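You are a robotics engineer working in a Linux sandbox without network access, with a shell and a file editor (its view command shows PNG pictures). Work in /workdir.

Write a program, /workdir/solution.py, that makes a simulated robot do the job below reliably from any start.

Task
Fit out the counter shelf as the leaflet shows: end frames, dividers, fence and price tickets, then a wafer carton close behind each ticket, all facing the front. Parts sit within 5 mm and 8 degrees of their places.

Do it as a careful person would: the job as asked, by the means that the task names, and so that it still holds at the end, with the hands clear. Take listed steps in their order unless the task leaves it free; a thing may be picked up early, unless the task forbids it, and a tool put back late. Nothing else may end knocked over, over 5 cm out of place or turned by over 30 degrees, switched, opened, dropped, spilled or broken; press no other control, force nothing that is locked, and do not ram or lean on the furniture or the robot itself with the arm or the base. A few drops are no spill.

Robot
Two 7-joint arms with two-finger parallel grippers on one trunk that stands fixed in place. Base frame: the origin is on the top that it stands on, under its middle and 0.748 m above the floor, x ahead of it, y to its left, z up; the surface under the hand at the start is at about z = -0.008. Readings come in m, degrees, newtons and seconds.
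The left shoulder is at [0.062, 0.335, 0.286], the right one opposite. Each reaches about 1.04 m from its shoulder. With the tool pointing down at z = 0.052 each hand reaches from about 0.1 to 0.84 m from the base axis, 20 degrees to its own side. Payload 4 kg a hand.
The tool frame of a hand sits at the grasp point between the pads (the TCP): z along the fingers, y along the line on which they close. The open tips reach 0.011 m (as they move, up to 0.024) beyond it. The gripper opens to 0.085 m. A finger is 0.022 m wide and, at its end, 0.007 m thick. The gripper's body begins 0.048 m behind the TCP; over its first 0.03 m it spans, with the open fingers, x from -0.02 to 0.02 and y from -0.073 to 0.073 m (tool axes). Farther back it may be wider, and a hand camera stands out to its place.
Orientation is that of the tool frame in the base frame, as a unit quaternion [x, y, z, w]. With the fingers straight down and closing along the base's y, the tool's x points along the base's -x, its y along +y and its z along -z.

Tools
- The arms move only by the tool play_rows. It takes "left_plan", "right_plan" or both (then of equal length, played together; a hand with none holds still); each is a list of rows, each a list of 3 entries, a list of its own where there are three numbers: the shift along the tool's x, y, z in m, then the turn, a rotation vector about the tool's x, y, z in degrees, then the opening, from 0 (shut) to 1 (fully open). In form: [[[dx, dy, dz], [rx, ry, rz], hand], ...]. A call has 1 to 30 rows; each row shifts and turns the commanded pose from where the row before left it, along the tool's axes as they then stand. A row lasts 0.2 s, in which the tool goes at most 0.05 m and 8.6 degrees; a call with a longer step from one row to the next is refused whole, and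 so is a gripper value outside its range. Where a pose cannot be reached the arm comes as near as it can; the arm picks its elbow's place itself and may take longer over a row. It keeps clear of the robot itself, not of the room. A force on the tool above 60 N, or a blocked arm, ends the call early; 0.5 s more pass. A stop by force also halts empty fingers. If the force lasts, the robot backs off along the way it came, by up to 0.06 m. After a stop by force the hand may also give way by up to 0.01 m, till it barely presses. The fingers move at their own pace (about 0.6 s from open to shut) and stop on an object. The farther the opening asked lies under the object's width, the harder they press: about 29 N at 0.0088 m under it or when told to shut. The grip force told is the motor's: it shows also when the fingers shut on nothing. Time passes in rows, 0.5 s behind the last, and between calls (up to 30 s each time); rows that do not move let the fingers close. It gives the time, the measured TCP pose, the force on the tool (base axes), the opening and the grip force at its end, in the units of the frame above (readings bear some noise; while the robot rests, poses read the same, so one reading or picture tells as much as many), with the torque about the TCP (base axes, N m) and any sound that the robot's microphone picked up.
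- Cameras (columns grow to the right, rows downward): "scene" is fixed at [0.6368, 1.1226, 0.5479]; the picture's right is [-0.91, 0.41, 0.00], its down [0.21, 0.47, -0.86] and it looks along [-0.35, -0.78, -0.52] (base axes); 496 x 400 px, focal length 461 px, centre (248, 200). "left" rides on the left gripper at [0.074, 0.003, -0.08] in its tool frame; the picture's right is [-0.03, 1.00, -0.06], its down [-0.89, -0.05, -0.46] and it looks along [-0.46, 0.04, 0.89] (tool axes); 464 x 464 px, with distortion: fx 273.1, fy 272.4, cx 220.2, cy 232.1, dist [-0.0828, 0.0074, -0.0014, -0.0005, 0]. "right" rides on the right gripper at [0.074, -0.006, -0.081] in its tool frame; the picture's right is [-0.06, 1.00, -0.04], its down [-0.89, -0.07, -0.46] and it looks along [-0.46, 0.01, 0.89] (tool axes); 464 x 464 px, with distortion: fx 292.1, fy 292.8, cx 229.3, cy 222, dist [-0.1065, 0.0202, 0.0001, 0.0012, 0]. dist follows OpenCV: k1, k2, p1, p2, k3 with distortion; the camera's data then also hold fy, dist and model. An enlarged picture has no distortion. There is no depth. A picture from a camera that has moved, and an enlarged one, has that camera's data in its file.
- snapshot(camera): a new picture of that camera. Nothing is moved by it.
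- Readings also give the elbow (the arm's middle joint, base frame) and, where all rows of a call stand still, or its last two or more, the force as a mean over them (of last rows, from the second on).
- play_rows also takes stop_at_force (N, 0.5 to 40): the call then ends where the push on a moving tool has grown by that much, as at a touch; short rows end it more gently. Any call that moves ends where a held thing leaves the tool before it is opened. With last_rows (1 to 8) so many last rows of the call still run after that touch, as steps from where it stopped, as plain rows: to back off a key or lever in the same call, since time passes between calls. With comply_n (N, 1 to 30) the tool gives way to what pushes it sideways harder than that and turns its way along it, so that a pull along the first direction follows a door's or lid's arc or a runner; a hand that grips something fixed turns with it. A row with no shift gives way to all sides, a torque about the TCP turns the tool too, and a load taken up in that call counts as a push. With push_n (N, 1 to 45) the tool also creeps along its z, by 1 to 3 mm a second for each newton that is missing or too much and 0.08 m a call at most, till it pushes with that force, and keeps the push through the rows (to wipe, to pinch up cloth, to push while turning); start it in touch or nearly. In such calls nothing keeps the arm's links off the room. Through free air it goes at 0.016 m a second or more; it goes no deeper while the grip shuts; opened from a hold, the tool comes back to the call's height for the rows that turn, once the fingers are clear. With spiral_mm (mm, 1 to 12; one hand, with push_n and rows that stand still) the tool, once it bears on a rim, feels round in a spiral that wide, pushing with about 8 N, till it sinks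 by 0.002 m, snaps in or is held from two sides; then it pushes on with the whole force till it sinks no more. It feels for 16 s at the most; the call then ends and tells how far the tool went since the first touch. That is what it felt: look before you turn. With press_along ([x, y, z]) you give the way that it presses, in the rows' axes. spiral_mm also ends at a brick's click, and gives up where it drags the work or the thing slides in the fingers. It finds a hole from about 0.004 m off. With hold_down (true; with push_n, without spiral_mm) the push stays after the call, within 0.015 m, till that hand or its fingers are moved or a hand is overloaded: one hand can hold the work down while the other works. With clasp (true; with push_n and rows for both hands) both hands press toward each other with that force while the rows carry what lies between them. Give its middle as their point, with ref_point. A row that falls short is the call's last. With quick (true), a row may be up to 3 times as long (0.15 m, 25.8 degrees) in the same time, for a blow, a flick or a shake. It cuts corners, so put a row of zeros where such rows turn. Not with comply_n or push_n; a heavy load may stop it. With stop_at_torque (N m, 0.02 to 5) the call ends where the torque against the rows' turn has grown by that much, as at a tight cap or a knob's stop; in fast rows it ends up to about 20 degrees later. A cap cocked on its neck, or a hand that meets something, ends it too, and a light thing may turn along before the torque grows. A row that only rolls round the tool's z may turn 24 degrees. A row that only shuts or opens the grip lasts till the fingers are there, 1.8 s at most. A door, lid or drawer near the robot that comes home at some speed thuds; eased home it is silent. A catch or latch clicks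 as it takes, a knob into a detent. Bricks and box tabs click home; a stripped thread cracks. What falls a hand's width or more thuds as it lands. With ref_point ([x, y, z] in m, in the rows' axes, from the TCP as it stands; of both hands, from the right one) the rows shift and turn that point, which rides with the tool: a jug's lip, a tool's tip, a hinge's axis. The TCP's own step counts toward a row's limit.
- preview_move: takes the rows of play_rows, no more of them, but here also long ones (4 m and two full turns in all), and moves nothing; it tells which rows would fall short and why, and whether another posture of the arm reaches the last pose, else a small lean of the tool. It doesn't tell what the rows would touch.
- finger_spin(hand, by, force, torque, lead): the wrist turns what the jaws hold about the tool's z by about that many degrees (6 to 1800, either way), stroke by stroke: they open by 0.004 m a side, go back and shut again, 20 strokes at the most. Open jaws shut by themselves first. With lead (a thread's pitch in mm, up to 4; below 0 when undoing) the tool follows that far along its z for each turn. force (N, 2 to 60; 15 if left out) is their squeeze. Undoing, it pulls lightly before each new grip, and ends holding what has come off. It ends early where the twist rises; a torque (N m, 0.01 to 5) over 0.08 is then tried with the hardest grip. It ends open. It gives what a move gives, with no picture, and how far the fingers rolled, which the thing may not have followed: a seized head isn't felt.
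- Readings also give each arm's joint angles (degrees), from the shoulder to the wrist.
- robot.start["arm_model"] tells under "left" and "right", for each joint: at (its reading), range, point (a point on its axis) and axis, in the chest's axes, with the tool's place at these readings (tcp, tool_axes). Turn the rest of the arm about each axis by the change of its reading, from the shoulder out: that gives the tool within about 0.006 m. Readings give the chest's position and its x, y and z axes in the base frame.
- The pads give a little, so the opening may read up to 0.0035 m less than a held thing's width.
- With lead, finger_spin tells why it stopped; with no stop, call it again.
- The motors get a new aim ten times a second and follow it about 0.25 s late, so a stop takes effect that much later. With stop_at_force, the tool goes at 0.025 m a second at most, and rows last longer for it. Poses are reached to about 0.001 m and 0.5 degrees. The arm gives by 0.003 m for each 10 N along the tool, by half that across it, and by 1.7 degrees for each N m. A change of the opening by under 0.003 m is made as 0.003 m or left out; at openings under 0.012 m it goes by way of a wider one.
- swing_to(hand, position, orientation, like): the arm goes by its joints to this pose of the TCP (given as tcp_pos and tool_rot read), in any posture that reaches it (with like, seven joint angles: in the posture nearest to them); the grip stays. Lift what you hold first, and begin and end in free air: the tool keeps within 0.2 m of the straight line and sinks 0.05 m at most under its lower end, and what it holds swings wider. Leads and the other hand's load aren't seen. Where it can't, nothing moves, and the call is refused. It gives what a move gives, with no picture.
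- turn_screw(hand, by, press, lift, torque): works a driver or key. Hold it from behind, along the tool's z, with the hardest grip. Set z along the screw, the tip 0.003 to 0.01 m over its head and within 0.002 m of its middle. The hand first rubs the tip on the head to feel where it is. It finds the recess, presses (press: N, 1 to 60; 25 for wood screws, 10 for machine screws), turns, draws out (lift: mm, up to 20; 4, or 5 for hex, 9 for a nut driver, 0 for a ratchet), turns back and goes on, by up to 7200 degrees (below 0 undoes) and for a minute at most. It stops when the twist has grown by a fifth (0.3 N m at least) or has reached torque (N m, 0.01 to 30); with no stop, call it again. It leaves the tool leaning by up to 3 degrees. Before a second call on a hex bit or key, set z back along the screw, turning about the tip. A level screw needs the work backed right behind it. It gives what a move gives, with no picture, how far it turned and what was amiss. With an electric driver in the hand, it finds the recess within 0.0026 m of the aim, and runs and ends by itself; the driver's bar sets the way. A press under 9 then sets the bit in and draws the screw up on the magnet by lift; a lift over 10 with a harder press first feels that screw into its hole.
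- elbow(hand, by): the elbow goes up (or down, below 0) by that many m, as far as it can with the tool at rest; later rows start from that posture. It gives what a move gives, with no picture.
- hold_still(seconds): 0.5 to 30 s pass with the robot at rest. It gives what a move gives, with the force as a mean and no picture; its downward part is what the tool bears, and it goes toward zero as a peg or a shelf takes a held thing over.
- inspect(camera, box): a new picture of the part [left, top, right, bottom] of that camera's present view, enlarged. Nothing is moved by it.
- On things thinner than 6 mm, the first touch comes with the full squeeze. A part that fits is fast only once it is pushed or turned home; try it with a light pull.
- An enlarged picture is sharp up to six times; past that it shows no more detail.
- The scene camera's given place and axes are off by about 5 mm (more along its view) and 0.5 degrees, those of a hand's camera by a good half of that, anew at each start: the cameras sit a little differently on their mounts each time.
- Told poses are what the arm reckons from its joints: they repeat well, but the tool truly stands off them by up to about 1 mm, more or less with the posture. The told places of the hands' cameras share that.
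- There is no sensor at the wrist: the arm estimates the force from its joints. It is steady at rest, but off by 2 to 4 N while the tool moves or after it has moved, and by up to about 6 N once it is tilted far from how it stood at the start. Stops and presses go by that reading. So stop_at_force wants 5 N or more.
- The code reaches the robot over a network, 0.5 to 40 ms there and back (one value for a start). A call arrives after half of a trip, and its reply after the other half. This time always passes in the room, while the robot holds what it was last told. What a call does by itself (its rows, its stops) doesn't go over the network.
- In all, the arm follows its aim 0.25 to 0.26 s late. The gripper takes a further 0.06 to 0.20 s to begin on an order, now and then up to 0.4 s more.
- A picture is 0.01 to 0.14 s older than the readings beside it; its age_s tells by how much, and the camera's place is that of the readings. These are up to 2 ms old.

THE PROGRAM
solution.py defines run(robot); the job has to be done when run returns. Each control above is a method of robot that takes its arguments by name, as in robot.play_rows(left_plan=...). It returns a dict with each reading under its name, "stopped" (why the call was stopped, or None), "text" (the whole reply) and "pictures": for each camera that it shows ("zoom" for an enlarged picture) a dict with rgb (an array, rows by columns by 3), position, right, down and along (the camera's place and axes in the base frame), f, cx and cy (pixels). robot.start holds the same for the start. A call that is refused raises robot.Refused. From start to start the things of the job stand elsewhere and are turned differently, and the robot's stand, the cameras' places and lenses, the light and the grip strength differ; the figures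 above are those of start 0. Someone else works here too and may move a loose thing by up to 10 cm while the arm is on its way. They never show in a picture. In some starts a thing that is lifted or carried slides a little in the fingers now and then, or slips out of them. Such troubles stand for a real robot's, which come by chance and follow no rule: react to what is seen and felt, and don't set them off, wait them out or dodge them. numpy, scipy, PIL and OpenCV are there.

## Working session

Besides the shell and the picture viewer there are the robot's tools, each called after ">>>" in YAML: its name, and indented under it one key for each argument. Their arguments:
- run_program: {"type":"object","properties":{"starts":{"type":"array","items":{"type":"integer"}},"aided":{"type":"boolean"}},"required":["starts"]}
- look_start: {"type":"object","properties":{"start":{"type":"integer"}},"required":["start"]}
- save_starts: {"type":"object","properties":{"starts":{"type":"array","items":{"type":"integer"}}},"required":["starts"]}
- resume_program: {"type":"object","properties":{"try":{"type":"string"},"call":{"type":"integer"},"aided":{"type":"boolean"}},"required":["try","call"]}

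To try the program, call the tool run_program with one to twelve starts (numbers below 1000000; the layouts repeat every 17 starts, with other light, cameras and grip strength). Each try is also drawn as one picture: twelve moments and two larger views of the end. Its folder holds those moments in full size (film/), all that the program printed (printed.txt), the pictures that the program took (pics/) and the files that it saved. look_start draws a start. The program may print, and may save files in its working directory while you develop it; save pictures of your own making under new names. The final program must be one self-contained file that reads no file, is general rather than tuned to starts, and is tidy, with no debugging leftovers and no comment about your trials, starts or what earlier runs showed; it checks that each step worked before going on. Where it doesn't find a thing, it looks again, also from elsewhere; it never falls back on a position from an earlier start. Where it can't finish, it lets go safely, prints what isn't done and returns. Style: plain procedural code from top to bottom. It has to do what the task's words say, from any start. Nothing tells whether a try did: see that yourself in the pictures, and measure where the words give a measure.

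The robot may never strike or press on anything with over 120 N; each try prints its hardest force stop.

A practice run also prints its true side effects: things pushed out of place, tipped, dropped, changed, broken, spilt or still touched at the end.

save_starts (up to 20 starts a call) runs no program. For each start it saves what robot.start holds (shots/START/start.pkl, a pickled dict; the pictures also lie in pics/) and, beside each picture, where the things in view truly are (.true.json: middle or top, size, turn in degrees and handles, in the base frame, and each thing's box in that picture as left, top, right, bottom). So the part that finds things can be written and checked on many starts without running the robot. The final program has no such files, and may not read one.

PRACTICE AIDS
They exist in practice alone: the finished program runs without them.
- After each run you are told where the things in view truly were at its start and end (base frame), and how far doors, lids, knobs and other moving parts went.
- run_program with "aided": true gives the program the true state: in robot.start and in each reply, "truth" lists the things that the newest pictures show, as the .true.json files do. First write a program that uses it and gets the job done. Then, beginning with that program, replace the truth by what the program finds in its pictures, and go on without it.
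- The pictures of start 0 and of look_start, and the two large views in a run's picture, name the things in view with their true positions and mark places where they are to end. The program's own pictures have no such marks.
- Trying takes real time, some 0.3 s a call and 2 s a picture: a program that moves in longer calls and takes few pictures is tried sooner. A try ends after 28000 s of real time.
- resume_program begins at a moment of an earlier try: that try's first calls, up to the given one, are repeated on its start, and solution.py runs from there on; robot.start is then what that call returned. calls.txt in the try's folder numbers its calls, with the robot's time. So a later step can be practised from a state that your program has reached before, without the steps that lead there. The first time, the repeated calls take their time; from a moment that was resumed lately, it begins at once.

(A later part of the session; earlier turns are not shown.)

```bash
cd /workdir/src; cat p2_shapes.py p3_vision.py
```

```text
# ---------------------------------------------------------------- shapes
# A prism is given by its two end faces. A solid is a prism given by ten outward planes.

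def brick(x, y, z):
    return np.array([[(x[0], y[0], h), (x[1], y[0], h), (x[1], y[1], h), (x[0], y[1], h)] for h in z])


def rod(a, b, radius):
    along = unit(np.subtract(b, a))
    across = unit(np.cross(along, (0, 1, 0) if abs(along[1]) < 0.9 else UP))
    angles = (np.arange(8)[:, None] + 0.5) * np.pi / 4
    ring = 1.05 * radius * (np.cos(angles) * across + np.sin(angles) * np.cross(along, across))
    return np.array([ring + a, ring + b])


def solids_of(prisms):
    solids = []
    for prism in prisms:
        axis = prism[1, 0] - prism[0, 0]
        normals = unit(np.vstack([np.cross(np.roll(prism[0], 1, 0) - prism[0], axis), axis, axis]))
        planes = np.column_stack([normals, -(normals * np.vstack([prism[0], prism[:, 0]])).sum(1)])
        planes *= -np.sign(planes @ np.r_[prism.mean((0, 1)), 1])[:, None]
        solids.append(planes[np.arange(10) % len(planes)])
    return np.reshape(solids, (-1, 10, 4))


def beads(a, b, pitch):
    """Evenly spread points from a to b, at most a pitch apart."""
    return np.linspace(a, b, int(np.ceil(length(np.subtract(b, a)).max() / pitch)) + 1)


def skin_of(prism, pitch):
    """Points all over a prism's surface."""
    face = prism[0]
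    rings = [np.vstack([beads(a, b, pitch)[1:] for a, b in zip(ring, np.roll(ring, 1, 0))])
             for ring in beads(face, 0.9 * face.mean(0) + 0.1 * face, 2 * pitch)]
    axis = prism[1, 0] - face[0]
    return np.vstack([*beads(rings[0], rings[0] + axis, pitch), *rings[1:], *(ring + axis for ring in rings[1:])])


def distances(points, solids):
    """How far each point (columns) lies outside each solid (rows)."""
    planes = solids.transpose(1, 0, 2).reshape(-1, 4).astype(np.float32)
    heights = planes[:, :3] @ points.T.astype(np.float32) + planes[:, 3:]
    return heights.reshape(10, len(solids), len(points)).max(0)


def gap(points, solids):
    """The least distance between the points and the solids, as far as it is under 5 cm."""
    near = distances(points[::12], solids).min(1) < 0.09
    return distances(points, solids[near]).min(initial=0.05)


def screened(eye, points, solids, beyond=-0.004):
    """Whether a solid cuts the line of sight to each point, up to so far beyond it."""
    rays = points - eye
    height = (solids @ np.r_[eye, 1]).T[..., None].astype(np.float32)
    slope = (solids[..., :3].transpose(1, 0, 2) @ unit(rays).T).astype(np.float32) + 1e-9
    crossing = -height / slope
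    enter = np.where(slope < 0, crossing, 0).max(0)
    leave = np.where(slope > 0, crossing, np.inf).min(0)
    return (enter < np.minimum(leave, length(rays) + beyond)).any(0)


def tip_reach(opening):
    """How far the finger tips stand beyond the TCP at this opening."""
    return np.sqrt(0.0572 ** 2 - (opening / 2 - 0.005) ** 2) - 0.033


def hand_prisms(opening):
    """The hand in the tool frame, from the fingers back to the wrist."""
    pad, tip = opening / 2, tip_reach(opening)
    knuckle_y = np.interp(opening, (0, 0.0425), (0.0625, 0.069))
    knuckle_z = np.interp(opening, (0, FULL_OPENING), (-0.066, -0.088))
    finger = [(pad, tip), (pad + 0.007, tip), (pad + 0.012, tip - 0.009),
              (pad + 0.013, tip - 0.038), (pad, tip - 0.038)]
    link = [(pad, tip - 0.038), (pad + 0.015, tip - 0.038), (0.02, -0.08), (0.006, -0.08)]
    knuckle = [(pad + 0.013, tip - 0.038), (pad + 0.029, tip - 0.043), (knuckle_y, knuckle_z + 0.003),
               (knuckle_y, knuckle_z - 0.007), (0.035, -0.095), (0.02, -0.08)]
    prisms = [np.array([[(x, side * y, z) for y, z in outline] for x in (-half, half)])
              for outline, half in ((finger, 0.011), (link, 0.0195), (knuckle, 0.0135))
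              for side in (-1, 1)]
    return prisms + [brick((-0.016, 0.016), (-0.042, 0.042), (-0.048, -0.095)),
                     brick((-0.053, -0.03), (-0.018, 0.018), (-0.08, -0.12)),
                     brick((0.064, 0.098), (-0.02, 0.02), (-0.076, -0.115)),
                     brick((0.03, 0.08), (-0.046, 0.046), (-0.138, -0.168)),
                     rod((0, 0, -0.095), (0, 0, -0.35), 0.039)]


@functools.lru_cache(maxsize=None)
def hand_body(opening):
    """The hand's solids and points on its surface, in the tool frame."""
    prisms = hand_prisms(opening)
    pitches = [0.004] * 2 + [0.008] * 4 + [0.012] * 4 + [0.02]
    return solids_of(prisms), np.vstack([skin_of(*pair) for pair in zip(prisms, pitches)])


def wires_of(kind):
    """The straight pieces of a wire part: their ends and radius."""
    half, top, bend = SIZE[kind][0] / 2 - 0.002, SIZE[kind][2] - 0.002, 0.0085
    side = [(half, 0.002), (half, top - bend), (half - 0.29 * bend, top - 0.29 * bend), (half - bend, top)]
    hoop = side + [(-x, z) for x, z in side[::-1]]
    pieces = [(a, b, 0.002) for a, b in zip(hoop, hoop[1:])]
    pieces += [((-half, z), (half, z), 0.0017) for z in BARS[kind]]
    if kind == "fence":
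        pieces += [((x, BARS[kind][0]), (x, top), 0.001) for x in np.linspace(-half, half, 9)[1:-1]]
    scale = world["scale"]
    return [(scale * np.array([a[0], 0, a[1]]), scale * np.array([b[0], 0, b[1]]), scale * radius)
            for a, b, radius in pieces]


@functools.lru_cache(maxsize=None)
def part_body(kind):
    """A part's solids and points all over it, in its own frame."""
    if kind in BARS:
        wires = wires_of(kind)
        return solids_of([rod(*wire) for wire in wires]), np.vstack([beads(a, b, 0.004) for a, b, _ in wires])
    x, y, z = size_of(kind)
    prism = brick((-x / 2, x / 2), (-y / 2, y / 2), (0, z))
    return solids_of([prism]), skin_of(prism, 0.006)


def pose_of(part):
    return tool_pose(part["hand"]) @ inverse(part["grasp"]) if part["hand"] else part["pose"]


def middle_of(kind, pose):
    return pose @ shift(z=size_of(kind)[2] / 2)


def shelf_solids():
    prisms = [brick((-0.168, 0.168), (-0.048, 0.124), (0, 0.028)),
              brick((-0.154, 0.154), (-0.06, -0.048), (0, 0.03)),
              brick((-0.166, 0.166), (0.116, 0.124), (0, 0.154))]
    prisms += [rod(socket * (1, 1, 0), socket - (0, 0, 0.002), RIM_OUTER) for socket in SOCKETS]
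    return solids_of([world["scale"] * prism for prism in prisms]) @ inverse(world["shelf"])


def scenery(without=None):
    """The solids of all that stands still. Tops are taken a little low, since finger tips may touch them."""
    robot = [rod(SHOULDER[hand] * (1, 1, 0), SHOULDER[hand] + 0.05 * UP, 0.052) for hand in HANDS]
    robot += [rod((0, 0, -0.01), (0, 0, 0.08), 0.05), rod((-0.08, 0, 0.115), (0.06, 0, 0.115), 0.025), rod(*POLE, 0.025)]
    solids = [solids_of([brick((-2, 2), (-2, 2), (-1, world["counter"] - 0.002))] + robot + [*world["supplies"].values()])]
    if world["shelf"] is not None:
        solids.append(shelf_solids())
    return np.vstack(solids + [part_body(part["kind"])[0] @ inverse(part["pose"]) for part in world["parts"]
                               if part is not without and not part["hand"] and not part["lost"]])


def back_room():
    """The room behind the shelf that belongs to the leaflet and to the wall."""
    wall = solids_of([brick((0.46, 1), (-2, 2), (-1, 2))]) @ turn("z", 45)
    if world["shelf"] is None:
        return wall
    slope = np.array([[(x, y, z) for y, z in ((0.17, 0), (0.35, 0.27), (0.6, 0.27), (0.6, 0))] for x in (-0.35, 0.4)])
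    return np.vstack([wall, solids_of([slope]) @ inverse(world["shelf"])])


def wrist_of(pose):
    return pose[:3, 3] - WRIST_BEHIND_TCP * pose[:3, 2]


def arm_solids(hand):
    """The arm and its hand as they stand now."""
    pose, elbow = tool_pose(hand), np.array(world["readings"][hand + "_elbow"])
    links = solids_of([rod(SHOULDER[hand], elbow, 0.05), rod(elbow, wrist_of(pose), 0.05)])
    return np.vstack([links, hand_body(round(grip_width(hand), 3))[0] @ inverse(pose)])


# ---------------------------------------------------------------- pictures

def view_from(picture, hand):
    told = np.eye(4)
    told[:3] = np.column_stack([picture[key] for key in ("right", "down", "along", "position")])
    return {"rgb": picture["rgb"], "hand": hand, "told": told, "maps": {},
            "focal": np.array([picture["f"], picture.get("fy", picture["f"])]),
            "centre": np.array([picture["cx"], picture["cy"]]) - 0.5,
            "dist": picture.get("dist"),
            "hands": [(tool_pose(h), grip_width(h)) for h in HANDS],
            "other arm": arm_solids(OTHER[hand])}


def camera_pose(view):
    return view["told"] @ world["mount error"][view["hand"]]


def project(view, points):
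    """Pixel places (column, row) of points given in the base frame."""
    local = carry(inverse(camera_pose(view)), points)
    flat = local[..., :2] / np.maximum(local[..., 2:], 1e-3)
    if view["dist"] is not None:
        k1, k2, p1, p2, k3 = view["dist"]
        x, y = np.moveaxis(np.clip(flat, -1.6, 1.6), -1, 0)
        r2 = np.minimum(x * x + y * y, 2.5)
        flat = flat * (1 + r2 * (k1 + r2 * (k2 + r2 * k3)))[..., None] + np.stack(
            [2 * p1 * x * y + p2 * (r2 + 2 * x * x), 2 * p2 * x * y + p1 * (r2 + 2 * y * y)], -1)
    return flat * view["focal"] + view["centre"]


def lens_at(hand, pose):
    """What is needed to project into this hand's camera with the tool at this pose."""
    return dict(world["lens"][hand], told=pose @ world["mount"][hand])


def look(hand, points=None):
    """A picture from this hand's camera, enlarged round the points if there are any."""
    if points is not None:
        side = world["lens"][hand]["rgb"].shape[0]
        pixels = np.clip(project(lens_at(hand, tool_pose(hand)), points), 0, side)
        half = max(np.ptp(pixels, axis=0).max() / 2 + 14, side / 12)
        if half < 0.42 * side:
            middle = np.clip((pixels.min(0) + pixels.max(0)) / 2, half, side - half)
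            box = [int(round(v)) for v in (*(middle - half), *(middle + half))]
            return view_from(world["robot"].inspect(camera=hand, box=box)["pictures"]["zoom"], hand)
    return view_from(world["robot"].snapshot(camera=hand)["pictures"][hand], hand)


def sample(image, pixels):
    return map_coordinates(image, [pixels[..., 1], pixels[..., 0]], order=1, mode="nearest")


def hidden_by_hands(view):
    mask = np.zeros(view["rgb"].shape[:2], np.uint8)
    for pose, opening in view["hands"]:
        for prism in hand_prisms(opening):
            points = carry(pose, prism.reshape(-1, 3))
            if carry(inverse(camera_pose(view)), points)[:, 2].min() > 0.004:
                pixels = np.round(np.clip(project(view, points), -2e4, 2e4) * 8).astype(np.int32)
                cv2.fillConvexPoly(mask, cv2.convexHull(pixels), 1, shift=3)
    mask = cv2.dilate(mask, np.ones((3, 3), np.uint8), iterations=5)
    mask[:2] = mask[-2:] = mask[:, :2] = mask[:, -2:] = 1
    return mask


def picture_map(view, name):
    """One figure for each pixel: whether a hand hides it, how bright or dark it is, or how like a colour."""
    if name not in view["maps"]:
        r, g, b = np.moveaxis(view["rgb"] / world["cast"][view["hand"]], -1, 0)
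        if name == "hidden":
            image = hidden_by_hands(view)
        elif name == "bright":
            image = (r + g + b) / 3
        elif name == "dark":
            image = -0.5 * np.log(np.maximum(np.maximum(r, g), b) + 15)
        else:
            excess = {"red": r - g - np.abs(g - b) / 2, "yellow": np.minimum(r, g) - b,
                      "green": g - np.maximum(r, b), "purple": 1.3 * (np.minimum(b, 1.5 * r) - g)}[name]
            image = np.maximum(excess / 150, 0)
        view["maps"][name] = image.astype(np.float32)
    return view["maps"][name]


def flatten(view, name, middle, half, step):
    """A map of the picture laid onto the level square round middle; columns along x, rows along y."""
    ticks = np.arange(-round(half / step), round(half / step) + 1) * step
    x, y = np.meshgrid(ticks, ticks)
    points = np.stack([x, y, 0 * x], -1) + middle
    return sample(picture_map(view, name), project(view, points)), points


def looked_at(view, height):
    """Where the middle of the picture's free part meets a level plane."""
    camera = camera_pose(view)
    ray = camera[:3, :3] @ np.r_[(np.array([0.5, 0.4]) * view["rgb"].shape[0] - view["centre"]) / view["focal"], 1]
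    return camera[:3, 3] + ray * (height - camera[2, 3]) / ray[2]


# ---------------------------------------------------------------- finding the shelf

def rim_likeness(image, step):
    """How much each place of a flattened picture looks like the bright rim of a socket."""
    inner, outer = world["scale"] * RIM_INNER, world["scale"] * RIM_OUTER
    ticks = np.arange(-round(0.009 / step), round(0.009 / step) + 1) * step
    radius = np.hypot(*np.meshgrid(ticks, ticks))
    disc = (radius < outer + 0.002).astype(np.float32)
    disc /= disc.sum()
    rim = np.clip((radius - inner) / 0.001 + 0.5, 0, 1) * np.clip((outer - radius) / 0.001 + 0.5, 0, 1)
    rim -= (rim * disc).sum()
    spread = cv2.filter2D(image ** 2, -1, disc) - cv2.filter2D(image, -1, disc) ** 2
    return cv2.filter2D(image, -1, rim * disc) / np.sqrt((np.abs(spread) + 9) * (rim ** 2 * disc).sum())


def guess_shelf(view):
    """Pose and scale of the shelf from the pattern of its sockets in one picture, or None."""
    height = world["counter"] + SOCKETS[0, 2] * world["scale"]
    image, points = flatten(view, "bright", looked_at(view, height), 0.36, 0.001)
    likeness = rim_likeness(image, 0.001)
    peaks = (likeness == maximum_filter(likeness, 11)) & (likeness > 0.35)
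    rims = (points[peaks] @ (1, 1j, 0))[np.argsort(-likeness[peaks])[:60]]
    pattern = SOCKETS @ (1, 1j, 0)
    most, best = 8, None
    for a, b in itertools.permutations(rims, 2):
        factor = (b - a) / (pattern[2] - pattern[0])
        if 0.82 < abs(factor) < 1.18:
            for first in (0, 1, 2, 5, 6, 7):
                gaps = np.abs((a + factor * (pattern - pattern[first]))[:, None] - rims)
                hit = gaps.min(1) < 0.005
                if hit.sum() > most and hit[10:].any():
                    most, best = hit.sum(), np.polyfit(pattern[hit], rims[gaps.argmin(1)[hit]], 1)
    if best is None:
        return None
    factor, origin = best
    return shift(origin.real, origin.imag, world["counter"]) @ turn("z", np.angle(factor, deg=True)), abs(factor)


def find_rims(view, search):
    """The numbers and pixel places of the sockets seen within search of where they should be."""
    angles = np.linspace(0, 2 * np.pi, 48, endpoint=False)
    spokes = np.column_stack([np.cos(angles), np.sin(angles), 0 * angles])
    numbers, pixels = [], []
    for number, middle in enumerate(carry(world["shelf"], world["scale"] * SOCKETS)):
        if sample(picture_map(view, "hidden"), project(view, middle + 0.008 * spokes)).any():
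            continue
        image, points = flatten(view, "bright", middle, search + 0.009, 0.0003)
        likeness = rim_likeness(image, 0.0003)[30:-30, 30:-30]
        if likeness.max() < 0.55:
            continue
        middle = points[30:-30, 30:-30].reshape(-1, 3)[likeness.argmax()]
        offset = 0
        for radius, sign in ((RIM_INNER, 1), (RIM_OUTER, -1)):
            radii = radius * world["scale"] + np.linspace(-0.001, 0.001, 41)
            profiles = sample(picture_map(view, "bright"), project(view, middle + radii[:, None, None] * spokes))
            slopes = sign * gaussian_filter1d(profiles, 5, axis=0, order=1, mode="nearest")
            offset = offset + radii[slopes.argmax(0)] @ spokes / len(spokes)
        numbers.append(number)
        pixels.append(project(view, middle + offset))
    return np.array(numbers, int), np.reshape(pixels, (-1, 2))


def rim_misses(view, numbers, pixels, shelf):
    """How far, in millimetres, the sighted sockets lie from those of a shelf at this pose."""
    points = carry(shelf, world["scale"] * SOCKETS[numbers])
    distance = length(points - view["told"][:3, 3])[:, None]
    return (1000 * (project(view, points) - pixels) * distance / view["focal"]).ravel()


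def calibrate(hand, views, measure_kit):
    """Fit the camera's seat on its mount together with the shelf's pose. Returns the mean miss in mm.

    The arm's own error at each picture is fitted as well, and held small.
    """
    stiffness = np.r_[[20] * 3, [12] * 3, [0] * 5 if measure_kit else [50, 50, 120, 30, 1e4],
                      np.tile([170] * 3 + [50] * 3, len(views))]
    for search in (0.011, 0.003):
        sightings = [(view, *find_rims(view, search)) for view in views]
        if sum(len(numbers) >= 4 for _, numbers, _ in sightings) < 4:
            return np.inf
        shelf, scale = world["shelf"], world["scale"]

        def misses(x):
            world["mount error"][hand] = nudge(x)
            world["shelf"] = shelf @ nudge([*x[6:9], 0, 0, x[9]])
            world["scale"] = scale + x[10]
            return np.concatenate([stiffness * x] + [
                rim_misses(*sighting, world["shelf"] @ nudge(arm_error))
                for sighting, arm_error in zip(sightings, x[11:].reshape(-1, 6))])

        best = least_squares(misses, np.zeros(len(stiffness)), loss="soft_l1", f_scale=0.2, x_scale=1e-3).x
        miss = np.abs(misses(best)).mean()
    return miss


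def shelf_drift(views):
    """The level shift and turn that brings the shelf to where its sockets are seen, or None if too few are."""
    sightings = [(view, *find_rims(view, 0.005)) for view in views]
    if len({number for _, numbers, _ in sightings for number in numbers}) < 4:
        return None

    def misses(x):
        shelf = world["shelf"] @ nudge([x[0], x[1], 0, 0, 0, x[2]])
        return np.concatenate([x * (30, 30, 20)] + [rim_misses(*sighting, shelf) for sighting in sightings])

    x, y, angle = least_squares(misses, np.zeros(3), loss="soft_l1", f_scale=0.3, x_scale=1e-3).x
    return nudge([x, y, 0, 0, 0, angle])


# ---------------------------------------------------------------- finding the parts

def face_edges(kind, normal):
    """The four edges of a box's face, each as a row of points in the part's frame."""
    box = corners(size_of(kind))
    face = box[(box - box.mean(0)) @ normal > 0][[0, 1, 3, 2]]
    return [np.linspace(a + 0.001 * unit(b - a), b + 0.001 * unit(a - b), 6 + int(length(a - b) / 0.003))
            for a, b in zip(face, np.roll(face, 1, 0))]


def outline(kind, eye, up):
    """Points of a part's outline as seen from the eye, and the outward direction at each; all in its frame.

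    Of a box, the upper face stands out by its light, and faces seen at a flat angle lose their colour.
    """
    points, outward = [np.zeros((0, 3))], [np.zeros((0, 3))]
    if kind in BARS:
        for a, b, radius in wires_of(kind):
            spine = beads(a, b, 0.004)
            across = unit(np.cross(b - a, spine - eye))
            for side in (across, -across):
                free = ~screened(eye, spine + (radius + 0.001) * side, part_body(kind)[0], beyond=1)
                points.append((spine + radius * side)[free])
                outward.append(side[free])
    else:
        for normal in np.vstack([np.eye(3), -np.eye(3)]):
            edges = face_edges(kind, normal)
            middle, upper = np.vstack(edges).mean(0), normal @ up == np.abs(up).max()
            for edge in edges if normal @ unit(eye - middle) > (0.1 if upper else 0.45) else []:
                across = unit(np.cross(edge[-1] - edge[0], edge - eye))
                across *= np.sign(((edge - middle) * across).sum(1))[:, None]
                free = upper | ~screened(eye, edge + 0.0001 * across, part_body(kind)[0], beyond=1)
                points.append(edge[free])
                outward.append(across[free])
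    return np.vstack(points), np.vstack(outward)


def edge_profiles(part, pose, view, solids, offsets):
    """The visible outline in the base frame, how much like the part's edge the picture is at these
    offsets across it, and the share of the outline that is visible."""
    eye = camera_pose(view)[:3, 3]
    points, outward = outline(part["kind"], carry(inverse(pose), eye), pose[2, :3])
    points, outward = carry(pose, points), outward @ pose[:3, :3].T
    seen = sample(picture_map(view, "hidden"), project(view, points)) == 0
    seen &= ~screened(eye, points, np.vstack([solids, view["other arm"]]))
    points, outward = points[seen], outward[seen]
    pixels = project(view, points[:, None] + outward[:, None] * offsets[:, None])
    blur = max(0.7 * length(pose[:3, 3] - eye) / view["focal"][0], 0.0003) / (offsets[1] - offsets[0])
    profiles = sample(picture_map(view, part["colour"]), pixels)
    drop = np.maximum(-3 * blur * gaussian_filter1d(profiles, blur, axis=1, order=1, mode="nearest"), 0)
    likeness = drop / (drop + 0.1)
    likeness[sample(picture_map(view, "hidden"), pixels) > 0] = 0.15
    return points, outward, likeness, seen.sum() / max(len(seen), 1)


def polish(part, pose, views, leeway, pivot=None, rounds=5):
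    """Fit a part's outline to the pictures. The leeway is three shifts and three turns in the pivot's axes.

    Returns the pose, the share of the visible outline that lies on an edge, and the share that is visible.
    """
    pivot = middle_of(part["kind"], pose) if pivot is None else pivot
    leeway = np.r_[leeway[:3], np.radians(leeway[3:])] + 1e-9
    solids = scenery(without=part)
    step, moved = 0.0002, np.zeros(6)
    offsets = step * np.arange(-110, 111)
    for spread in (*0.5 ** np.arange(rounds), 0):
        now = pivot @ nudge(moved)
        sights = [edge_profiles(part, now @ inverse(pivot) @ pose, view, solids, offsets) for view in views]
        points, outward, likeness = (np.vstack([sight[i] for sight in sights]) for i in range(3))
        if len(points) < 12:
            return pose, 0.0, 0.0
        outward = outward @ now[:3, :3]
        levers = np.hstack([outward, np.cross(carry(inverse(now), points), outward)]) / step
        starts = np.arange(len(points)) * len(offsets)
        best = np.zeros(6)
        for width in spread * 0.6 ** np.arange(5 if spread else 0):
            slack = 0.25 * width * length(levers * leeway).mean()
            widened = gaussian_filter1d(maximum_filter1d(likeness, 1 + 2 * int(slack), axis=1), 0.5 + slack, axis=1)
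            trials = best + width * leeway * np.vstack([np.zeros(6), chance.normal(size=(600, 6))])
            places = np.clip(trials @ levers.T + len(offsets) / 2, 0, len(offsets) - 1).astype(int)
            scores = widened.ravel()[places + starts].mean(1) - 0.002 * (((moved + trials) / leeway) ** 2).sum(1)
            best = trials[scores.argmax()]
        moved += best
    on_edge = likeness[:, np.abs(offsets) < 0.0007].max(1) > 0.4
    return now @ inverse(pivot) @ pose, on_edge.mean(), np.mean([sight[3] for sight in sights])


def fit_standing(part, pose, views):
    """Polish the pose of a part that stands upright, where a thin one may lean a little."""
    lean, twist = 0.7 if part["kind"] == "carton" else 3, 0.15 / size_of(part["kind"])[0]
    return polish(part, pose, views, (0.003, 0.002, 0.001, lean, twist / 4, twist), pivot=pose @ shift(z=0.01), rounds=4)


def traces(view, colour, level):
    """The pixels that may lie on a wire, or on the edge of a face of this colour."""
    image = cv2.GaussianBlur(picture_map(view, colour), (0, 0), 0.7)
    patch = cv2.getStructuringElement(cv2.MORPH_ELLIPSE, (1 + 2 * int(view["focal"][0] / 45),) * 2)
    cross = cv2.getStructuringElement(cv2.MORPH_CROSS, (3, 3))
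    if colour == "dark":
        return cv2.dilate(cv2.morphologyEx(image, cv2.MORPH_TOPHAT, patch), cross) > level
    return cv2.morphologyEx(image, cv2.MORPH_GRADIENT, np.ones((3, 3), np.uint8)) > level


def carve(part, views, middle, heights, level):
    """The points of free space round middle that lie on such traces in most of the pictures."""
    pitch = 0.0025
    ticks = np.arange(-0.24, 0.24, pitch)
    layer = np.stack(np.meshgrid(ticks + middle[0], ticks + middle[1], [world["counter"]]), -1).reshape(-1, 3)
    verdicts = [np.where(picture_map(view, "hidden") > 0, 0, 2.0 * traces(view, part["colour"], level) - 1)
                for view in views]
    solids, cloud = scenery(without=part), []
    for height in np.arange(*heights, pitch):
        points, hits, misses = layer + height * UP, np.zeros(len(layer)), np.zeros(len(layer))
        for view, verdict in zip(views, verdicts):
            columns, rows = np.clip(project(view, points) + 0.5, 0, len(verdict) - 1).astype(int).T
            hits, misses = hits + (verdict[rows, columns] > 0), misses + (verdict[rows, columns] < 0)
            alive = misses <= len(views) // (5 if part["kind"] in BARS else 3)
            points, hits, misses = points[alive], hits[alive], misses[alive]
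        points = points[hits >= 3 + (misses > 0)]
        cloud.append(points[distances(points, solids).min(0) > 0.0025])
    return np.vstack(cloud)


def nestle(kind, model, cloud, upright):
    """Different poses of the part at which these of its points lie within the cloud, the best first."""
    tree, count = cKDTree(cloud), 1000
    model = model[chance.choice(len(model), 48, replace=False)] - size_of(kind)[2] / 2 * UP
    turns = Rotation.from_quat(chance.normal(size=(count, 4)) * ((0, 0, 1, 1) if upright else 1)).as_matrix()
    middles = cloud[chance.integers(len(cloud), size=count)] - turns @ model.mean(0)
    if upright:
        middles[:, 2] = world["counter"] + SUPPLY_FLOOR + size_of(kind)[2] / 2
    free = np.array([1, 1, 0 if upright else 1])
    for radius in np.geomspace(0.03, 0.004, 16):
        points = model @ turns.transpose(0, 2, 1) + middles[:, None]
        misses, nearest = tree.query(points, eps=0.3, distance_upper_bound=3 * radius)
        weights = (1e-9 + 1 / (1 + (misses / radius) ** 2))[..., None]
        weights /= weights.sum(1, keepdims=True)
        targets = points + (cloud[nearest % len(cloud)] - points) * free
        source, target = (weights * points).sum(1), (weights * targets).sum(1)
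        overlap = ((targets - target[:, None]) * weights * free).transpose(0, 2, 1) @ ((points - source[:, None]) * free)
        left, _, right = np.linalg.svd(overlap + np.diag(1.0 - free) + 1e-7 * np.eye(3))
        left[:, :, 2] *= np.linalg.det(left @ right)[:, None]
        turns = left @ right @ turns
        middles = (left @ right @ (middles - source)[..., None])[..., 0] + target
    underside = (kind not in BARS) & (turns[:, 2] @ model.mean(0) < 0)
    poses, taken = [], []
    for i in np.argsort(np.clip(misses, 0.002, 0.006).mean(1) + underside)[:300]:
        if all(other.query(points[i])[0].max() > 0.008 for other in taken):
            pose = shift(*middles[i])
            pose[:3, :3] = turns[i]
            poses.append(pose @ shift(z=-size_of(kind)[2] / 2))
            taken.append(cKDTree(carry(poses[-1], part_body(kind)[1])))
    return poses


def detect(part, views, middle, upright):
    """The pose of a part somewhere round middle, or None. Upright means as it stands in the supply."""
    kind, heights = part["kind"], (0.002, 0.2)
    leeway = (0.004, 0.004, 0.001, 3, 0.3, 4) if upright else (0.005, 0.005, 0.005, 8, 6, 6)
    if kind == "fence":
        leeway = (*leeway[:4], leeway[4] / 3, leeway[5] / 3)
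    if kind in BARS:
        models = [part_body(kind)[1]]
    elif upright:
        models, heights = [np.vstack(face_edges(kind, UP))], SUPPLY_FLOOR + size_of(kind)[2] + np.array([-0.002, 0.003])
    else:
        models = [np.vstack(face_edges(kind, normal)) for normal in np.eye(3)[kind == "ticket":]]
    best, found = 0.0, None
    for level in (0.17, 0.12, 0.24, 0.08):
        cloud = carve(part, views, middle, heights, level)
        for model in models if len(cloud) > 30 else []:
            for pose in nestle(kind, model, cloud, upright)[:5]:
                pose, match, seen = polish(part, pose, views, leeway, rounds=3)
                inside = distances(carry(pose, part_body(kind)[1]), scenery(without=part)).min(0) < 0.001
                score = match * min(1, 0.6 + seen) - inside.mean()
                if score > best:
                    best, found = score, pose
        if best > 0.8:
            break
    return found if best > 0.6 else None


def print_misfit(part, pose, views):
    """How badly the bands of print on a box at this pose agree with the pictures."""
    heights = np.linspace(0.07, 0.93, 44)
    x, z = np.meshgrid(np.linspace(-0.41, 0.41, 50), heights)
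    solids, misfit = scenery(without=part), 0.0
    for side, view in itertools.product((-1, 1), views):
        points = carry(pose, np.stack([x, 0 * x + side / 2, z], -1) * size_of(part["kind"]))
        eye, pixels = camera_pose(view)[:3, 3], project(view, points)
        covered = screened(eye, points.reshape(-1, 3), np.vstack([solids, view["other arm"]])).reshape(x.shape)
        seen = maximum_filter1d((covered + sample(picture_map(view, "hidden"), pixels)).max(1), 7) == 0
        face = np.log(15 + np.dstack([sample(view["rgb"][..., i] * 1.0, pixels) for i in range(3)]))
        fine, coarse = (cv2.GaussianBlur(face, (0, 0), sigmaX=sigma, sigmaY=1.2) for sigma in (1, 5))
        busy = np.clip(np.log2(length(fine - coarse).mean(1) / 0.025 + 1e-6) / 3, 0, 1)
        tone = fine.mean((1, 2))
        light = np.clip((tone - gaussian_filter1d(tone * seen, 6) / gaussian_filter1d(seen + 1e-6, 6)) / 0.1, -1, 1)
        busy_print, light_print = (np.interp(10 * heights, range(1, 10), row) for row in PRINTS[part["kind"], side])
        facing = side * pose[:3, 1] @ unit(eye - points.mean((0, 1)))
        misfit += np.clip(2.5 * facing - 0.4, 0, 1) * (seen * ((busy - busy_print) ** 2 + (light - light_print) ** 2 / 3)).mean()
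    return misfit
```

```bash
cd /workdir/src; cat p4_motion.py p5_grasps.py
```

```text
# ---------------------------------------------------------------- moving

def read(reply):
    world["readings"].update(reply)
    return reply


def tool_pose(hand):
    pose = shift(*world["readings"][hand + "_tcp_pos"])
    pose[:3, :3] = Rotation.from_quat(world["readings"][hand + "_tool_rot"]).as_matrix()
    return pose


def grip_width(hand):
    return float(np.clip(world["readings"][hand + "_grip_width"], 0, FULL_OPENING))


def held_by(hand):
    return next((part for part in world["parts"] if part["hand"] == hand), None)


def rest(seconds=0.5):
    read(world["robot"].hold_still(seconds=seconds))


def posture(hand, pose):
    """The elbow's place and the last joint's angle at this pose with the elbow up, or None if out of reach."""
    reach = wrist_of(pose) - SHOULDER[hand]
    span = length(reach)
    if not 0.245 < span < 0.725 or length(reach[:2]) < 0.1:
        return None
    pitch = np.degrees(np.arccos(reach[2] / span)
                       - np.arccos((UPPER_ARM ** 2 + span ** 2 - FOREARM ** 2) / (2 * UPPER_ARM * span)))
    bend = np.degrees(np.arccos((span ** 2 - UPPER_ARM ** 2 - FOREARM ** 2) / (2 * UPPER_ARM * FOREARM)))
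    upper_arm = turn("z", np.degrees(np.arctan2(reach[1], reach[0]))) @ turn("y", pitch)
    wrist = (upper_arm @ turn("y", bend))[:3, :3].T @ pose[:3, :3]
    roll, flex, twist = np.degrees([np.arctan2(wrist[1, 2], wrist[0, 2]), np.arccos(np.clip(wrist[2, 2], -1, 1)),
                                    np.arctan2(wrist[2, 1], wrist[2, 0])])
    if pitch < -15 or abs(roll) > 120 or not 8 < flex < 112 or abs(twist) > 168:
        return None
    return SHOULDER[hand] + UPPER_ARM * upper_arm[:3, 2], twist


def bearing(hand, numbers):
    """The direction from the shoulder to the hand, seen from above."""
    offset = carry(hand_pose(*numbers), (0, 0, -WRIST_BEHIND_TCP / 2)) - SHOULDER[hand]
    return np.degrees(np.arctan2(offset[1], offset[0]))


def steps_through(hand, poses, step, swing=7.5):
    """Poses a row apart from the present aim on, turning the way that the last joint allows."""
    here = hand_numbers(tool_pose(hand))
    twist = world["readings"][hand + "_joint angles"][6] * (1 if hand == "right" else -1)
    twist += wrapped(here[3] - bearing(hand, here) - twist)
    steps = []
    for pose in poses:
        there = hand_numbers(pose)
        sweep = wrapped(bearing(hand, there) - bearing(hand, here))
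        change = wrapped(there[3] - here[3])
        if abs(change) + abs(sweep) > 25 and abs(twist + change - sweep) > 180:
            change -= 360 * np.sign(twist + change - sweep)
        twist += change - sweep
        there[3] = here[3] + change
        turning = np.hypot(abs(change) + abs(there[4] - here[4]), there[5] - here[5])
        count = int(np.ceil(max(length(there[:3] - here[:3]) / step, turning / swing, 1)))
        steps += [hand_pose(*numbers) for numbers in np.linspace(here, there, count + 1)[1:]]
        here = there
    return steps


def rows_for(hand, steps):
    moves = [inverse(a) @ b for a, b in zip([tool_pose(hand)] + steps, steps)]
    opening = float(np.clip(world["opening"][hand] / FULL_OPENING, 0, 1))
    return [[m[:3, 3].tolist(), rotation_vector(m).tolist(), opening] for m in moves]


def in_reach(hand, poses):
    rows = rows_for(hand, steps_through(hand, poses, step=0.3, swing=50))
    try:
        return "fall short" not in world["robot"].preview_move(**{hand + "_plan": rows})["text"]
    except world["robot"].Refused:
        return False


def play(hand, poses, step=0.035, **options):
    """Lead the hand through the poses. Returns None, or why it did not get there."""
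    steps = steps_through(hand, poses, step)
    for first in range(0, len(steps), 30):
        batch = steps[first:first + 30]
        reply = read(world["robot"].play_rows(**{hand + "_plan": rows_for(hand, batch)}, **options))
        miss = inverse(batch[-1]) @ tool_pose(hand)
        if reply["stopped"]:
            return reply["stopped"]
        if "out of reach" in reply["text"] and (length(miss[:3, 3]) > 0.003 or length(rotation_vector(miss)) > 1.5):
            return "out of reach"
    return None


def move(hand, *poses, step=0.035):
    why = play(hand, poses, step)
    if why:
        raise Trouble(f"the {hand} hand did not arrive ({why})")


def feel_toward(hand, pose, force=7):
    """Go straight and slowly until something is touched. Returns how far short of the pose that was."""
    why = play(hand, [pose], step=0.004, stop_at_force=force)
    if why and "as was asked" not in why:
        raise Trouble(f"the {hand} hand was stopped ({why})")
    return length((pose - tool_pose(hand))[:3, 3]) if why else 0


def set_opening(hand, opening):
    opening = round(float(np.clip(opening, 0, FULL_OPENING)), 4)
    if opening != world["opening"][hand] or abs(opening - grip_width(hand)) > 0.002:
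        world["opening"][hand] = opening
        play(hand, [tool_pose(hand)] * 2)


def load_points(hand):
    """Points all over the hand and what it holds, in the tool frame."""
    points, part = hand_body(round(grip_width(hand), 3))[1], held_by(hand)
    return np.vstack([points, carry(inverse(part["grasp"]), part_body(part["kind"])[1])]) if part else points


def arm_and_load(hand):
    part = held_by(hand)
    load = [part_body(part["kind"])[0] @ inverse(pose_of(part))] if part else []
    return np.vstack([arm_solids(hand), *load])


def elbow_room(pose, elbow, points, other_arm):
    """The gap between the other arm and a forearm with these points of its hand."""
    return min(distances(beads(elbow, wrist_of(pose), 0.03), other_arm).min() - 0.045, gap(carry(pose, points[::3]), other_arm))


def way_is_clear(hand, poses, solids, other_arm):
    """Check a way that goes straight up, across and straight down; near its ends it may pass things closely."""
    points, start = load_points(hand), tool_pose(hand)
    tight = min(0.001, *(gap(carry(pose, points), solids) - 0.001 for pose in (start, poses[-1])))
    all_solids, reached = np.vstack([solids, back_room()]), None
    for pose in steps_through(hand, poses, step=0.015):
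        arm = posture(hand, pose)
        if reached and (arm is None or abs(arm[1] - reached[1]) > 60):
            return False
        reached = arm
        near_end = any(np.allclose(pose[:2], end[:2], atol=1e-5) for end in (start, poses[-1]))
        if gap(carry(pose, points), solids if near_end else all_solids) < (tight if near_end else 0.018):
            return False
        from_ends = min(length((pose - end)[:2, 3]) for end in (start, poses[-1]))
        if arm and elbow_room(pose, arm[0], points, other_arm) < min(0.005 + from_ends / 3, 0.035):
            return False
    return True


def possible_ways(hand, goal):
    """Ways up, across and down to the goal: the straight ones from low to high, then detours from short to long."""
    start = tool_pose(hand)
    ends = np.array([hand_numbers(start), hand_numbers(goal)])
    low, high = ends[:, 2].min(), max(*ends[:, 2], 0.38)

    def way(heights, hubs):
        up, down = (shift(z=max(height - pose[2, 3], 0)) @ pose for pose, height in zip((start, goal), heights))
        return [up, *hubs, down, goal]

    for height in np.arange(low, high + 0.02, 0.02):
        yield way((height, height), [])
    ends[:, 3] = [wrapped(end[3] - bearing(hand, end)) for end in ends]
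    detours = []
    for count in (1, 2) * 250:
        hubs = []
        for share in np.sort(chance.random(count)):
            hub = ends[0] + share * (ends[1] - ends[0]) + chance.normal(size=6) * (0.11, 0.11, 0, 20, 5, 0)
            hub[2] = chance.uniform(low, high)
            hub[3] += bearing(hand, (*hub[:3], 0))
            hubs.append(hand_pose(*hub))
        detours.append(way(chance.uniform(low, high, 2), hubs))
    yield from sorted((poses for poses in detours if all(posture(hand, pose) for pose in poses[1:])),
                      key=lambda poses: length(np.diff([start, *poses], axis=0)[:, :3, 3]).sum())


def way_to(hand, goal, onward=()):
    """A clear way to the goal from which the onward poses are in reach too, or None."""
    solids, other_arm = scenery(), arm_and_load(OTHER[hand])
    clear = (poses for poses in possible_ways(hand, goal) if way_is_clear(hand, poses, solids, other_arm))
    refused = []
    for poses in clear:
        if refused.count(len(poses)) < 2 or len(poses) > 3:
            if in_reach(hand, [*poses, *onward]):
                return poses
            refused.append(len(poses))
        if len(refused) > 7:
            break
    return None


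def travel(hand, goal, onward=()):
    way = way_to(hand, goal, onward)
    if way is None:
        raise Trouble(f"the {hand} hand has no clear way")
    move(hand, *way)


def rise(hand, height=0.2):
    """Lift the hand straight up to this height above the counter, as far as the arm reaches."""
    pose = tool_pose(hand)
    lifts = np.arange(world["counter"] + height - pose[2, 3], 0.003, -0.01)
    lift = next((lift for lift in lifts if posture(hand, shift(z=lift) @ pose)), 0)
    if lift:
        move(hand, shift(z=lift) @ pose, step=0.02)


def park(hand):
    """Take the hand out of the way and untwist its arm, whose elbow wanders as it works."""
    pose, other = hand_pose(*PARKING[hand]), OTHER[hand]
    if length((tool_pose(hand) - pose)[:3, 3]) > 0.015:
        way = way_to(hand, pose)
        if way is None and not held_by(other):
            move(other, *way_to(other, hand_pose(*PARKING[other])) or [])
            way = way_to(hand, pose)
        if way is None:
            rise(hand, 0.28)
        else:
            move(hand, *way)
    twisted = np.abs(np.subtract(world["readings"][hand + "_joint angles"], PARKED_JOINTS[hand])).max() > 15
    if twisted and tool_pose(hand)[2, 3] > world["counter"] + 0.22:
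        read(world["robot"].swing_to(hand=hand, position=pose[:3, 3].tolist(), like=PARKED_JOINTS[hand],
                                     orientation=Rotation.from_matrix(pose[:3, :3]).as_quat().tolist()))


def get_ready(hand):
    """Make way for this hand, and untwist its arm if the elbow has wandered far."""
    park(OTHER[hand])
    if abs(world["readings"][hand + "_joint angles"][2] - PARKED_JOINTS[hand][2]) > 40:
        park(hand)


# ---------------------------------------------------------------- choosing where to look from

@functools.lru_cache(maxsize=None)
def glances():
    """Ways to hold the camera: the hand's turn, the direction from the thing to the camera, and the bother."""
    table = []
    for heading, tilt, lean in itertools.product(range(0, 360, 30), range(-45, 31, 15), range(-30, 31, 15)):
        pose = hand_pose(0, 0, 0, heading, tilt, lean)
        for bother, ray in ((0, (-0.24, 0, 0.97)), (0.4, (0, 0, 1)), (0.4, (-0.3, 0.35, 0.89)), (0.4, (-0.3, -0.35, 0.89))):
            table.append((pose, heading, -pose[:3, :3] @ ray, bother + np.hypot(tilt, lean) / 40))
    return [np.array(column) for column in zip(*table)]


def viewpoints(hand, points, directions, distance, heading, part):
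    """Hand poses that show the points from about one of these directions, the best first."""
    turns, headings, toward, bother = glances()
    off = np.degrees(np.arccos(np.clip((toward @ unit(np.atleast_2d(directions)).T).max(1), -1, 1)))
    wanted, weight = (hand_numbers(tool_pose(hand))[3], 1 / 200) if heading is None else (heading, 1 / 10)
    costs = (bother + off / 8 + weight * np.abs(wrapped(headings - wanted)))[:, None] + [0, 0.6, 1.4, 2.4]
    solids, other_arm = np.vstack([scenery(without=part), arm_solids(OTHER[hand])]), arm_and_load(OTHER[hand])
    low = solids_of([brick((-2, 2), (-2, 2), (-1, world["counter"] + 0.17))])
    obstacles = np.vstack([solids, back_room(), low])
    own_solids, own_points = hand_body(round(grip_width(hand), 3))
    side, found = world["lens"][hand]["rgb"].shape[0], []
    for i, j in zip(*np.unravel_index(np.argsort(costs, axis=None), costs.shape)):
        if len(found) > 5 and costs[i, j] > found[0][0]:
            break
        eye = points.mean(0) + toward[i] * distance * (1, 1.25, 1.5, 1.8)[j]
        pose = shift(*eye) @ turns[i] @ shift(*-world["mount"][hand][:3, 3])
        arm = posture(hand, pose)
        if arm and gap(carry(pose, own_points[::3]), obstacles) > 0.025 and elbow_room(pose, arm[0], own_points, other_arm) > 0.04:
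            seen = (np.abs(project(lens_at(hand, pose), points) - side / 2) < 0.47 * side).all(1)
            seen &= ~screened(eye, points, np.vstack([solids, own_solids @ inverse(pose)]))
            found = sorted(found + [(costs[i, j] + 6 * (1 - seen.mean()), pose)], key=lambda entry: entry[0])
    return [pose for _, pose in found[:6]]


def look_at(hand, points, directions, distance, heading=None, part=None):
    """Bring the hand's camera to where it sees the points, and take a picture of them."""
    for pose in viewpoints(hand, points, directions, distance, heading, part):
        way = way_to(hand, pose)
        if way:
            move(hand, *way)
            rest()
            return look(hand, points)
    raise Trouble(f"the {hand} camera has no view")


def from_above(azimuth, slant):
    """The direction that leans from straight up by slant, toward the azimuth."""
    return (turn("z", azimuth) @ turn("y", slant))[:3, 2]


# ---------------------------------------------------------------- choosing grasps and routes

def handles_of(kind):
    """Where a part can be taken: the spot, the way in, the closing direction, the width, the depth and the bother.

    A handle without depth is a pinch with the finger tips, for a part that lies flat.
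    """
    size, axes = size_of(kind), np.eye(3)
    middle = size[2] / 2 * UP
    if kind in BARS:
        for x in (0, -0.018, 0.018, -0.034, 0.034) + ((-0.06, 0.06, -0.1, 0.1) if kind == "fence" else ()):
            yield np.array([x, 0, size[2]]), -UP, axes[1], size[1], 0.028, abs(x) / 0.04
        for (a, b, radius), roll in itertools.product(wires_of(kind), (-30, 0, 30, 150, 180, 210)):
            way = Rotation.from_rotvec(np.radians(roll) * unit(b - a)).apply(axes[1])
            for spot in beads(a, b, 0.018)[1:-1] if radius > 0.0013 else []:
                bother = 3 + length(spot - 1.2 * middle) / 0.02 + (roll % 180 != 0)
                yield spot, way, np.cross(way, unit(b - a)), 2 * radius, 0.0, bother
        return
    for across, inward, along in itertools.permutations(range(3)):
        if size[across] > 0.07 or size[along] < 0.01:
            continue
        spare = size[along] / 2 - 0.016
        depths = [0.0] if size[inward] < 0.01 else [0.017, 0.013] if kind == "ticket" else [0.028, 0.02]
        for side, share, depth in itertools.product((-1, 1), (0, -0.5, 0.5, -1, 1) if spare > 0.005 else (0,), depths):
            spot = middle + side * size[inward] / 2 * axes[inward] + share * spare * axes[along]
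            bother = 1.5 * (across != 1) + 0.5 * abs(share) + 0.6 * (depth < depths[0])
            yield spot, -side * axes[inward], axes[across], size[across], depth, bother


@functools.lru_cache(maxsize=None)
def grasps_of(kind):
    """All grasps of a part; tool is the tool's pose in the part's frame."""
    size, grasps = size_of(kind), []
    for spot, way, closing, width, depth, bother in handles_of(kind):
        margin = (0.02 if depth else 0.008) if kind in BARS else 0.018 if kind == "carton" else 0.013
        opening = round(min(width + margin, FULL_OPENING), 3)
        pitches = (0, -10, 10, -20, 20, -28, 28, -36, 36, -45, 45) if depth else (0,)
        for side, pitch in itertools.product((-1, 1), pitches):
            tool = shift(*spot)
            tool[:3, :3] = np.column_stack([np.cross(side * closing, way), side * closing, way])
            tips = tool @ turn("y", pitch) @ shift(z=depth)
            tool = tips @ shift(z=-tip_reach(width))
            overhang = np.abs(tips[:3, 3] - size[2] / 2 * UP) - np.maximum(size / 2 - 0.008, 0.014)
            room = distances(carry(inverse(tool), part_body(kind)[1]), hand_body(opening)[0]).min()
            if room > 0.001 and (not depth or overhang.max() < 0):
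                grasps.append({"tool": tool, "width": width, "depth": depth, "opening": opening, "number": len(grasps),
                               "bother": bother + abs(pitch) / 60 + max(0.004 - room, 0) / 0.002})
    return grasps


def stand_off(tool, grasp):
    """Where the hand stops before it goes in for a grasp."""
    return tool @ shift(z=-grasp["depth"] - 0.04)


@functools.lru_cache(maxsize=None)
def rest_of_robot(hand):
    """What this arm keeps clear of by itself: the pole, and the other arm's column, shoulder and parked upper arm."""
    shoulder, elbow = SHOULDER[OTHER[hand]], posture(OTHER[hand], hand_pose(*PARKING[OTHER[hand]]))[0]
    return solids_of([rod(*POLE, 0.005), rod(shoulder * (1, 1, 0), shoulder + 0.05 * UP, 0.062), rod(shoulder, elbow, 0.048)])


def crampedness(room, least, ample):
    return 3 * max(ample - room, 0) / (ample - least) if room > least else np.inf


def awkwardness(part, pose, giver=None):
    """How awkward each grasp (columns) is for each hand (rows) with the part at this pose; infinite if impossible."""
    grasps, solids, behind = grasps_of(part["kind"]), scenery(without=part), back_room()
    if giver:
        solids = np.vstack([solids, arm_solids(giver)])
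    table = np.full((len(HANDS), len(grasps)), np.inf)
    for grasp in grasps:
        tool = pose @ grasp["tool"]
        slant = np.degrees(np.arccos(np.clip(-tool[2, 2], -1, 1)))
        if slant > (75 if giver else 55):
            continue
        costs, points = table[:, grasp["number"]], hand_body(grasp["opening"])[1]
        poses = (tool, stand_off(tool, grasp), shift(z=0 if giver else 0.13) @ tool)
        for row, hand in enumerate(HANDS):
            arms = [posture(hand, each) for each in poses] if hand != giver else [None]
            if not all(arms) or np.ptp([twist for _, twist in arms]) > 60:
                continue
            room = min(elbow_room(poses[i], arms[i][0], points, rest_of_robot(hand)) for i in (0, 2))
            stretch = max(abs(length(wrist_of(each) - SHOULDER[hand]) - 0.485) for each in poses)
            failures = sum(hand == other and np.abs((inverse(tool) @ failed - np.eye(4)) * (1, 1, 1, 15)).max() < 0.2
                           for other, failed in part["failures"])
            costs[row] = (crampedness(room, 0.012, 0.04) + crampedness(0.24 - stretch, 0, 0.03) / 2
                          + max(abs(arms[0][1]) - 110, 0) / 40 + slant / 40 + 2 * failures)
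        if np.isfinite(costs).any():
            points = carry(tool, points)
            swept = [points, points[::2] - 0.02 * tool[:3, 2]] + [points[i::3] + 0.015 * (1 + i) * UP for i in range(3) if not giver]
            costs += crampedness(gap(np.vstack(swept), solids), 0.002, 0.008) + 3 * (gap(points[::5], behind) < 0)
    return table


def goal_poses(part):
    """The poses at which the part is in its place, or out of the way if it has to wait for its turn."""
    place = world["shelf"] @ part["place"]
    if part["waiting"]:
        return [pose for pose in stations(part) if abs((inverse(place) @ pose)[0, 3]) > 0.03]
    return [place @ turn("z", yaw) for yaw in ((0, 180) if part["kind"] in BARS else (0,))]


def stations(part):
    """Free places on the shelf where the part can be stood, to be taken again in another way."""
    family = [other for other in world["parts"] if SIZE[other["kind"]][:2] == SIZE[part["kind"]][:2]]
    places = [world["shelf"] @ other["place"] @ scaled(y=0.065 * (part["kind"] == "carton")) for other in family]
    return [place @ turn("z", yaw) for place in places for yaw in (0, 180)
            if all(other is part or other["lost"] or length((other["pose"] - place)[:3, 3]) > 0.05 for other in family)]


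def routes(part):
    """Poses to set the part down at, and for each the bother up to its goal, by hand and grasp."""
    goals, stops = goal_poses(part), [] if part["waiting"] else stations(part)
    tables = np.array([awkwardness(part, pose) for pose in goals + stops])
    bother = [grasp["bother"] for grasp in grasps_of(part["kind"])]
    rest_of_way = np.array([0] * len(goals) + [np.inf] * len(stops))[:, None, None]
    for _ in range(3):
        onward = (tables + rest_of_way).min(0) + bother
        rest_of_way = np.minimum(rest_of_way, EXTRA_CARRY + (tables + onward).min((1, 2), keepdims=True))
    return goals + stops, tables + rest_of_way


def meeting_pose(part, grasps):
    """A pose in the air at which each hand can hold the part by its grasp, or None."""
    left, right = (grasps[hand]["tool"] for hand in HANDS)
    points = {hand: carry(grasps[hand]["tool"], hand_body(grasps[hand]["opening"])[1]) for hand in HANDS}
    if not (-0.6 < left[:3, 2] @ right[:3, 2] < 0.5
            and gap(points["right"], hand_body(grasps["left"]["opening"])[0] @ inverse(left)) > 0.007):
        return None
    across, down = unit((right - left)[:3, 2]), unit((right + left)[:3, 2])
    frame = np.eye(4)
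    frame[:3, :3] = np.cross(down, across), across, -down
    body = np.vstack([*points.values(), part_body(part["kind"])[1]])[::3]
    solids = np.vstack([scenery(without=part), back_room()])
    spots = carry(world["shelf"], [(x, 0.05, z) for x in (-0.16, -0.05, 0.06, 0.17) for z in (0.21, 0.29)])
    for spot in sorted(spots, key=lambda spot: length(spot - pose_of(part)[:3, 3])):
        for yaw in (-30, -15, -45, 0):
            pose = shift(*spot) @ turn("z", yaw) @ frame @ shift(z=-size_of(part["kind"])[2] / 2)
            arms = [posture(hand, pose @ grasps[hand]["tool"] @ shift(z=z)) for hand in HANDS for z in (0.02, -0.08)]
            if all(arm and abs(arm[1]) < 150 for arm in arms) and gap(carry(pose, body), solids) > 0.025:
                return pose
    return None


def exchange(part, hand, grasp, onward, times=2):
    """A pose at which to offer the part to the other hand so that it can get to its place, or None."""
    other = OTHER[hand]
    costs = onward[HANDS.index(other)]
    firm = [each for each in grasps_of(part["kind"]) if each["depth"] and abs(each["tool"][:3, 2] @ grasp["tool"][:3, 2]) < 0.6]
    for next_grasp in sorted(firm, key=lambda each: each["bother"] + min(costs[each["number"]], 20))[:20 * times]:
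        arrives = np.isfinite(costs[next_grasp["number"]])
        pose = meeting_pose(part, {hand: grasp, other: next_grasp}) if arrives or times > 1 else None
        if pose is not None and (arrives or exchange(part, other, next_grasp, onward, times - 1) is not None):
            return pose
    return None


def stands_upright(pose):
    return pose[2, 2] > 0.98


def ranked_grasps(part, onward):
    """Ways to take the part that lead to its goal, the best first: the bother, the hand and the grasp."""
    grasps = grasps_of(part["kind"])
    costs = awkwardness(part, pose_of(part), part["hand"]) + np.minimum(onward, HAND_OVER) + [grasp["bother"] for grasp in grasps]
    for row, number in zip(*np.unravel_index(np.argsort(costs, axis=None)[:24], costs.shape)):
        hand, grasp = HANDS[row], grasps[number]
        if np.isfinite(costs[row, number]):
            if np.isfinite(onward[row, number]) or exchange(part, hand, grasp, onward) is not None:
                yield costs[row, number], hand, grasp
```

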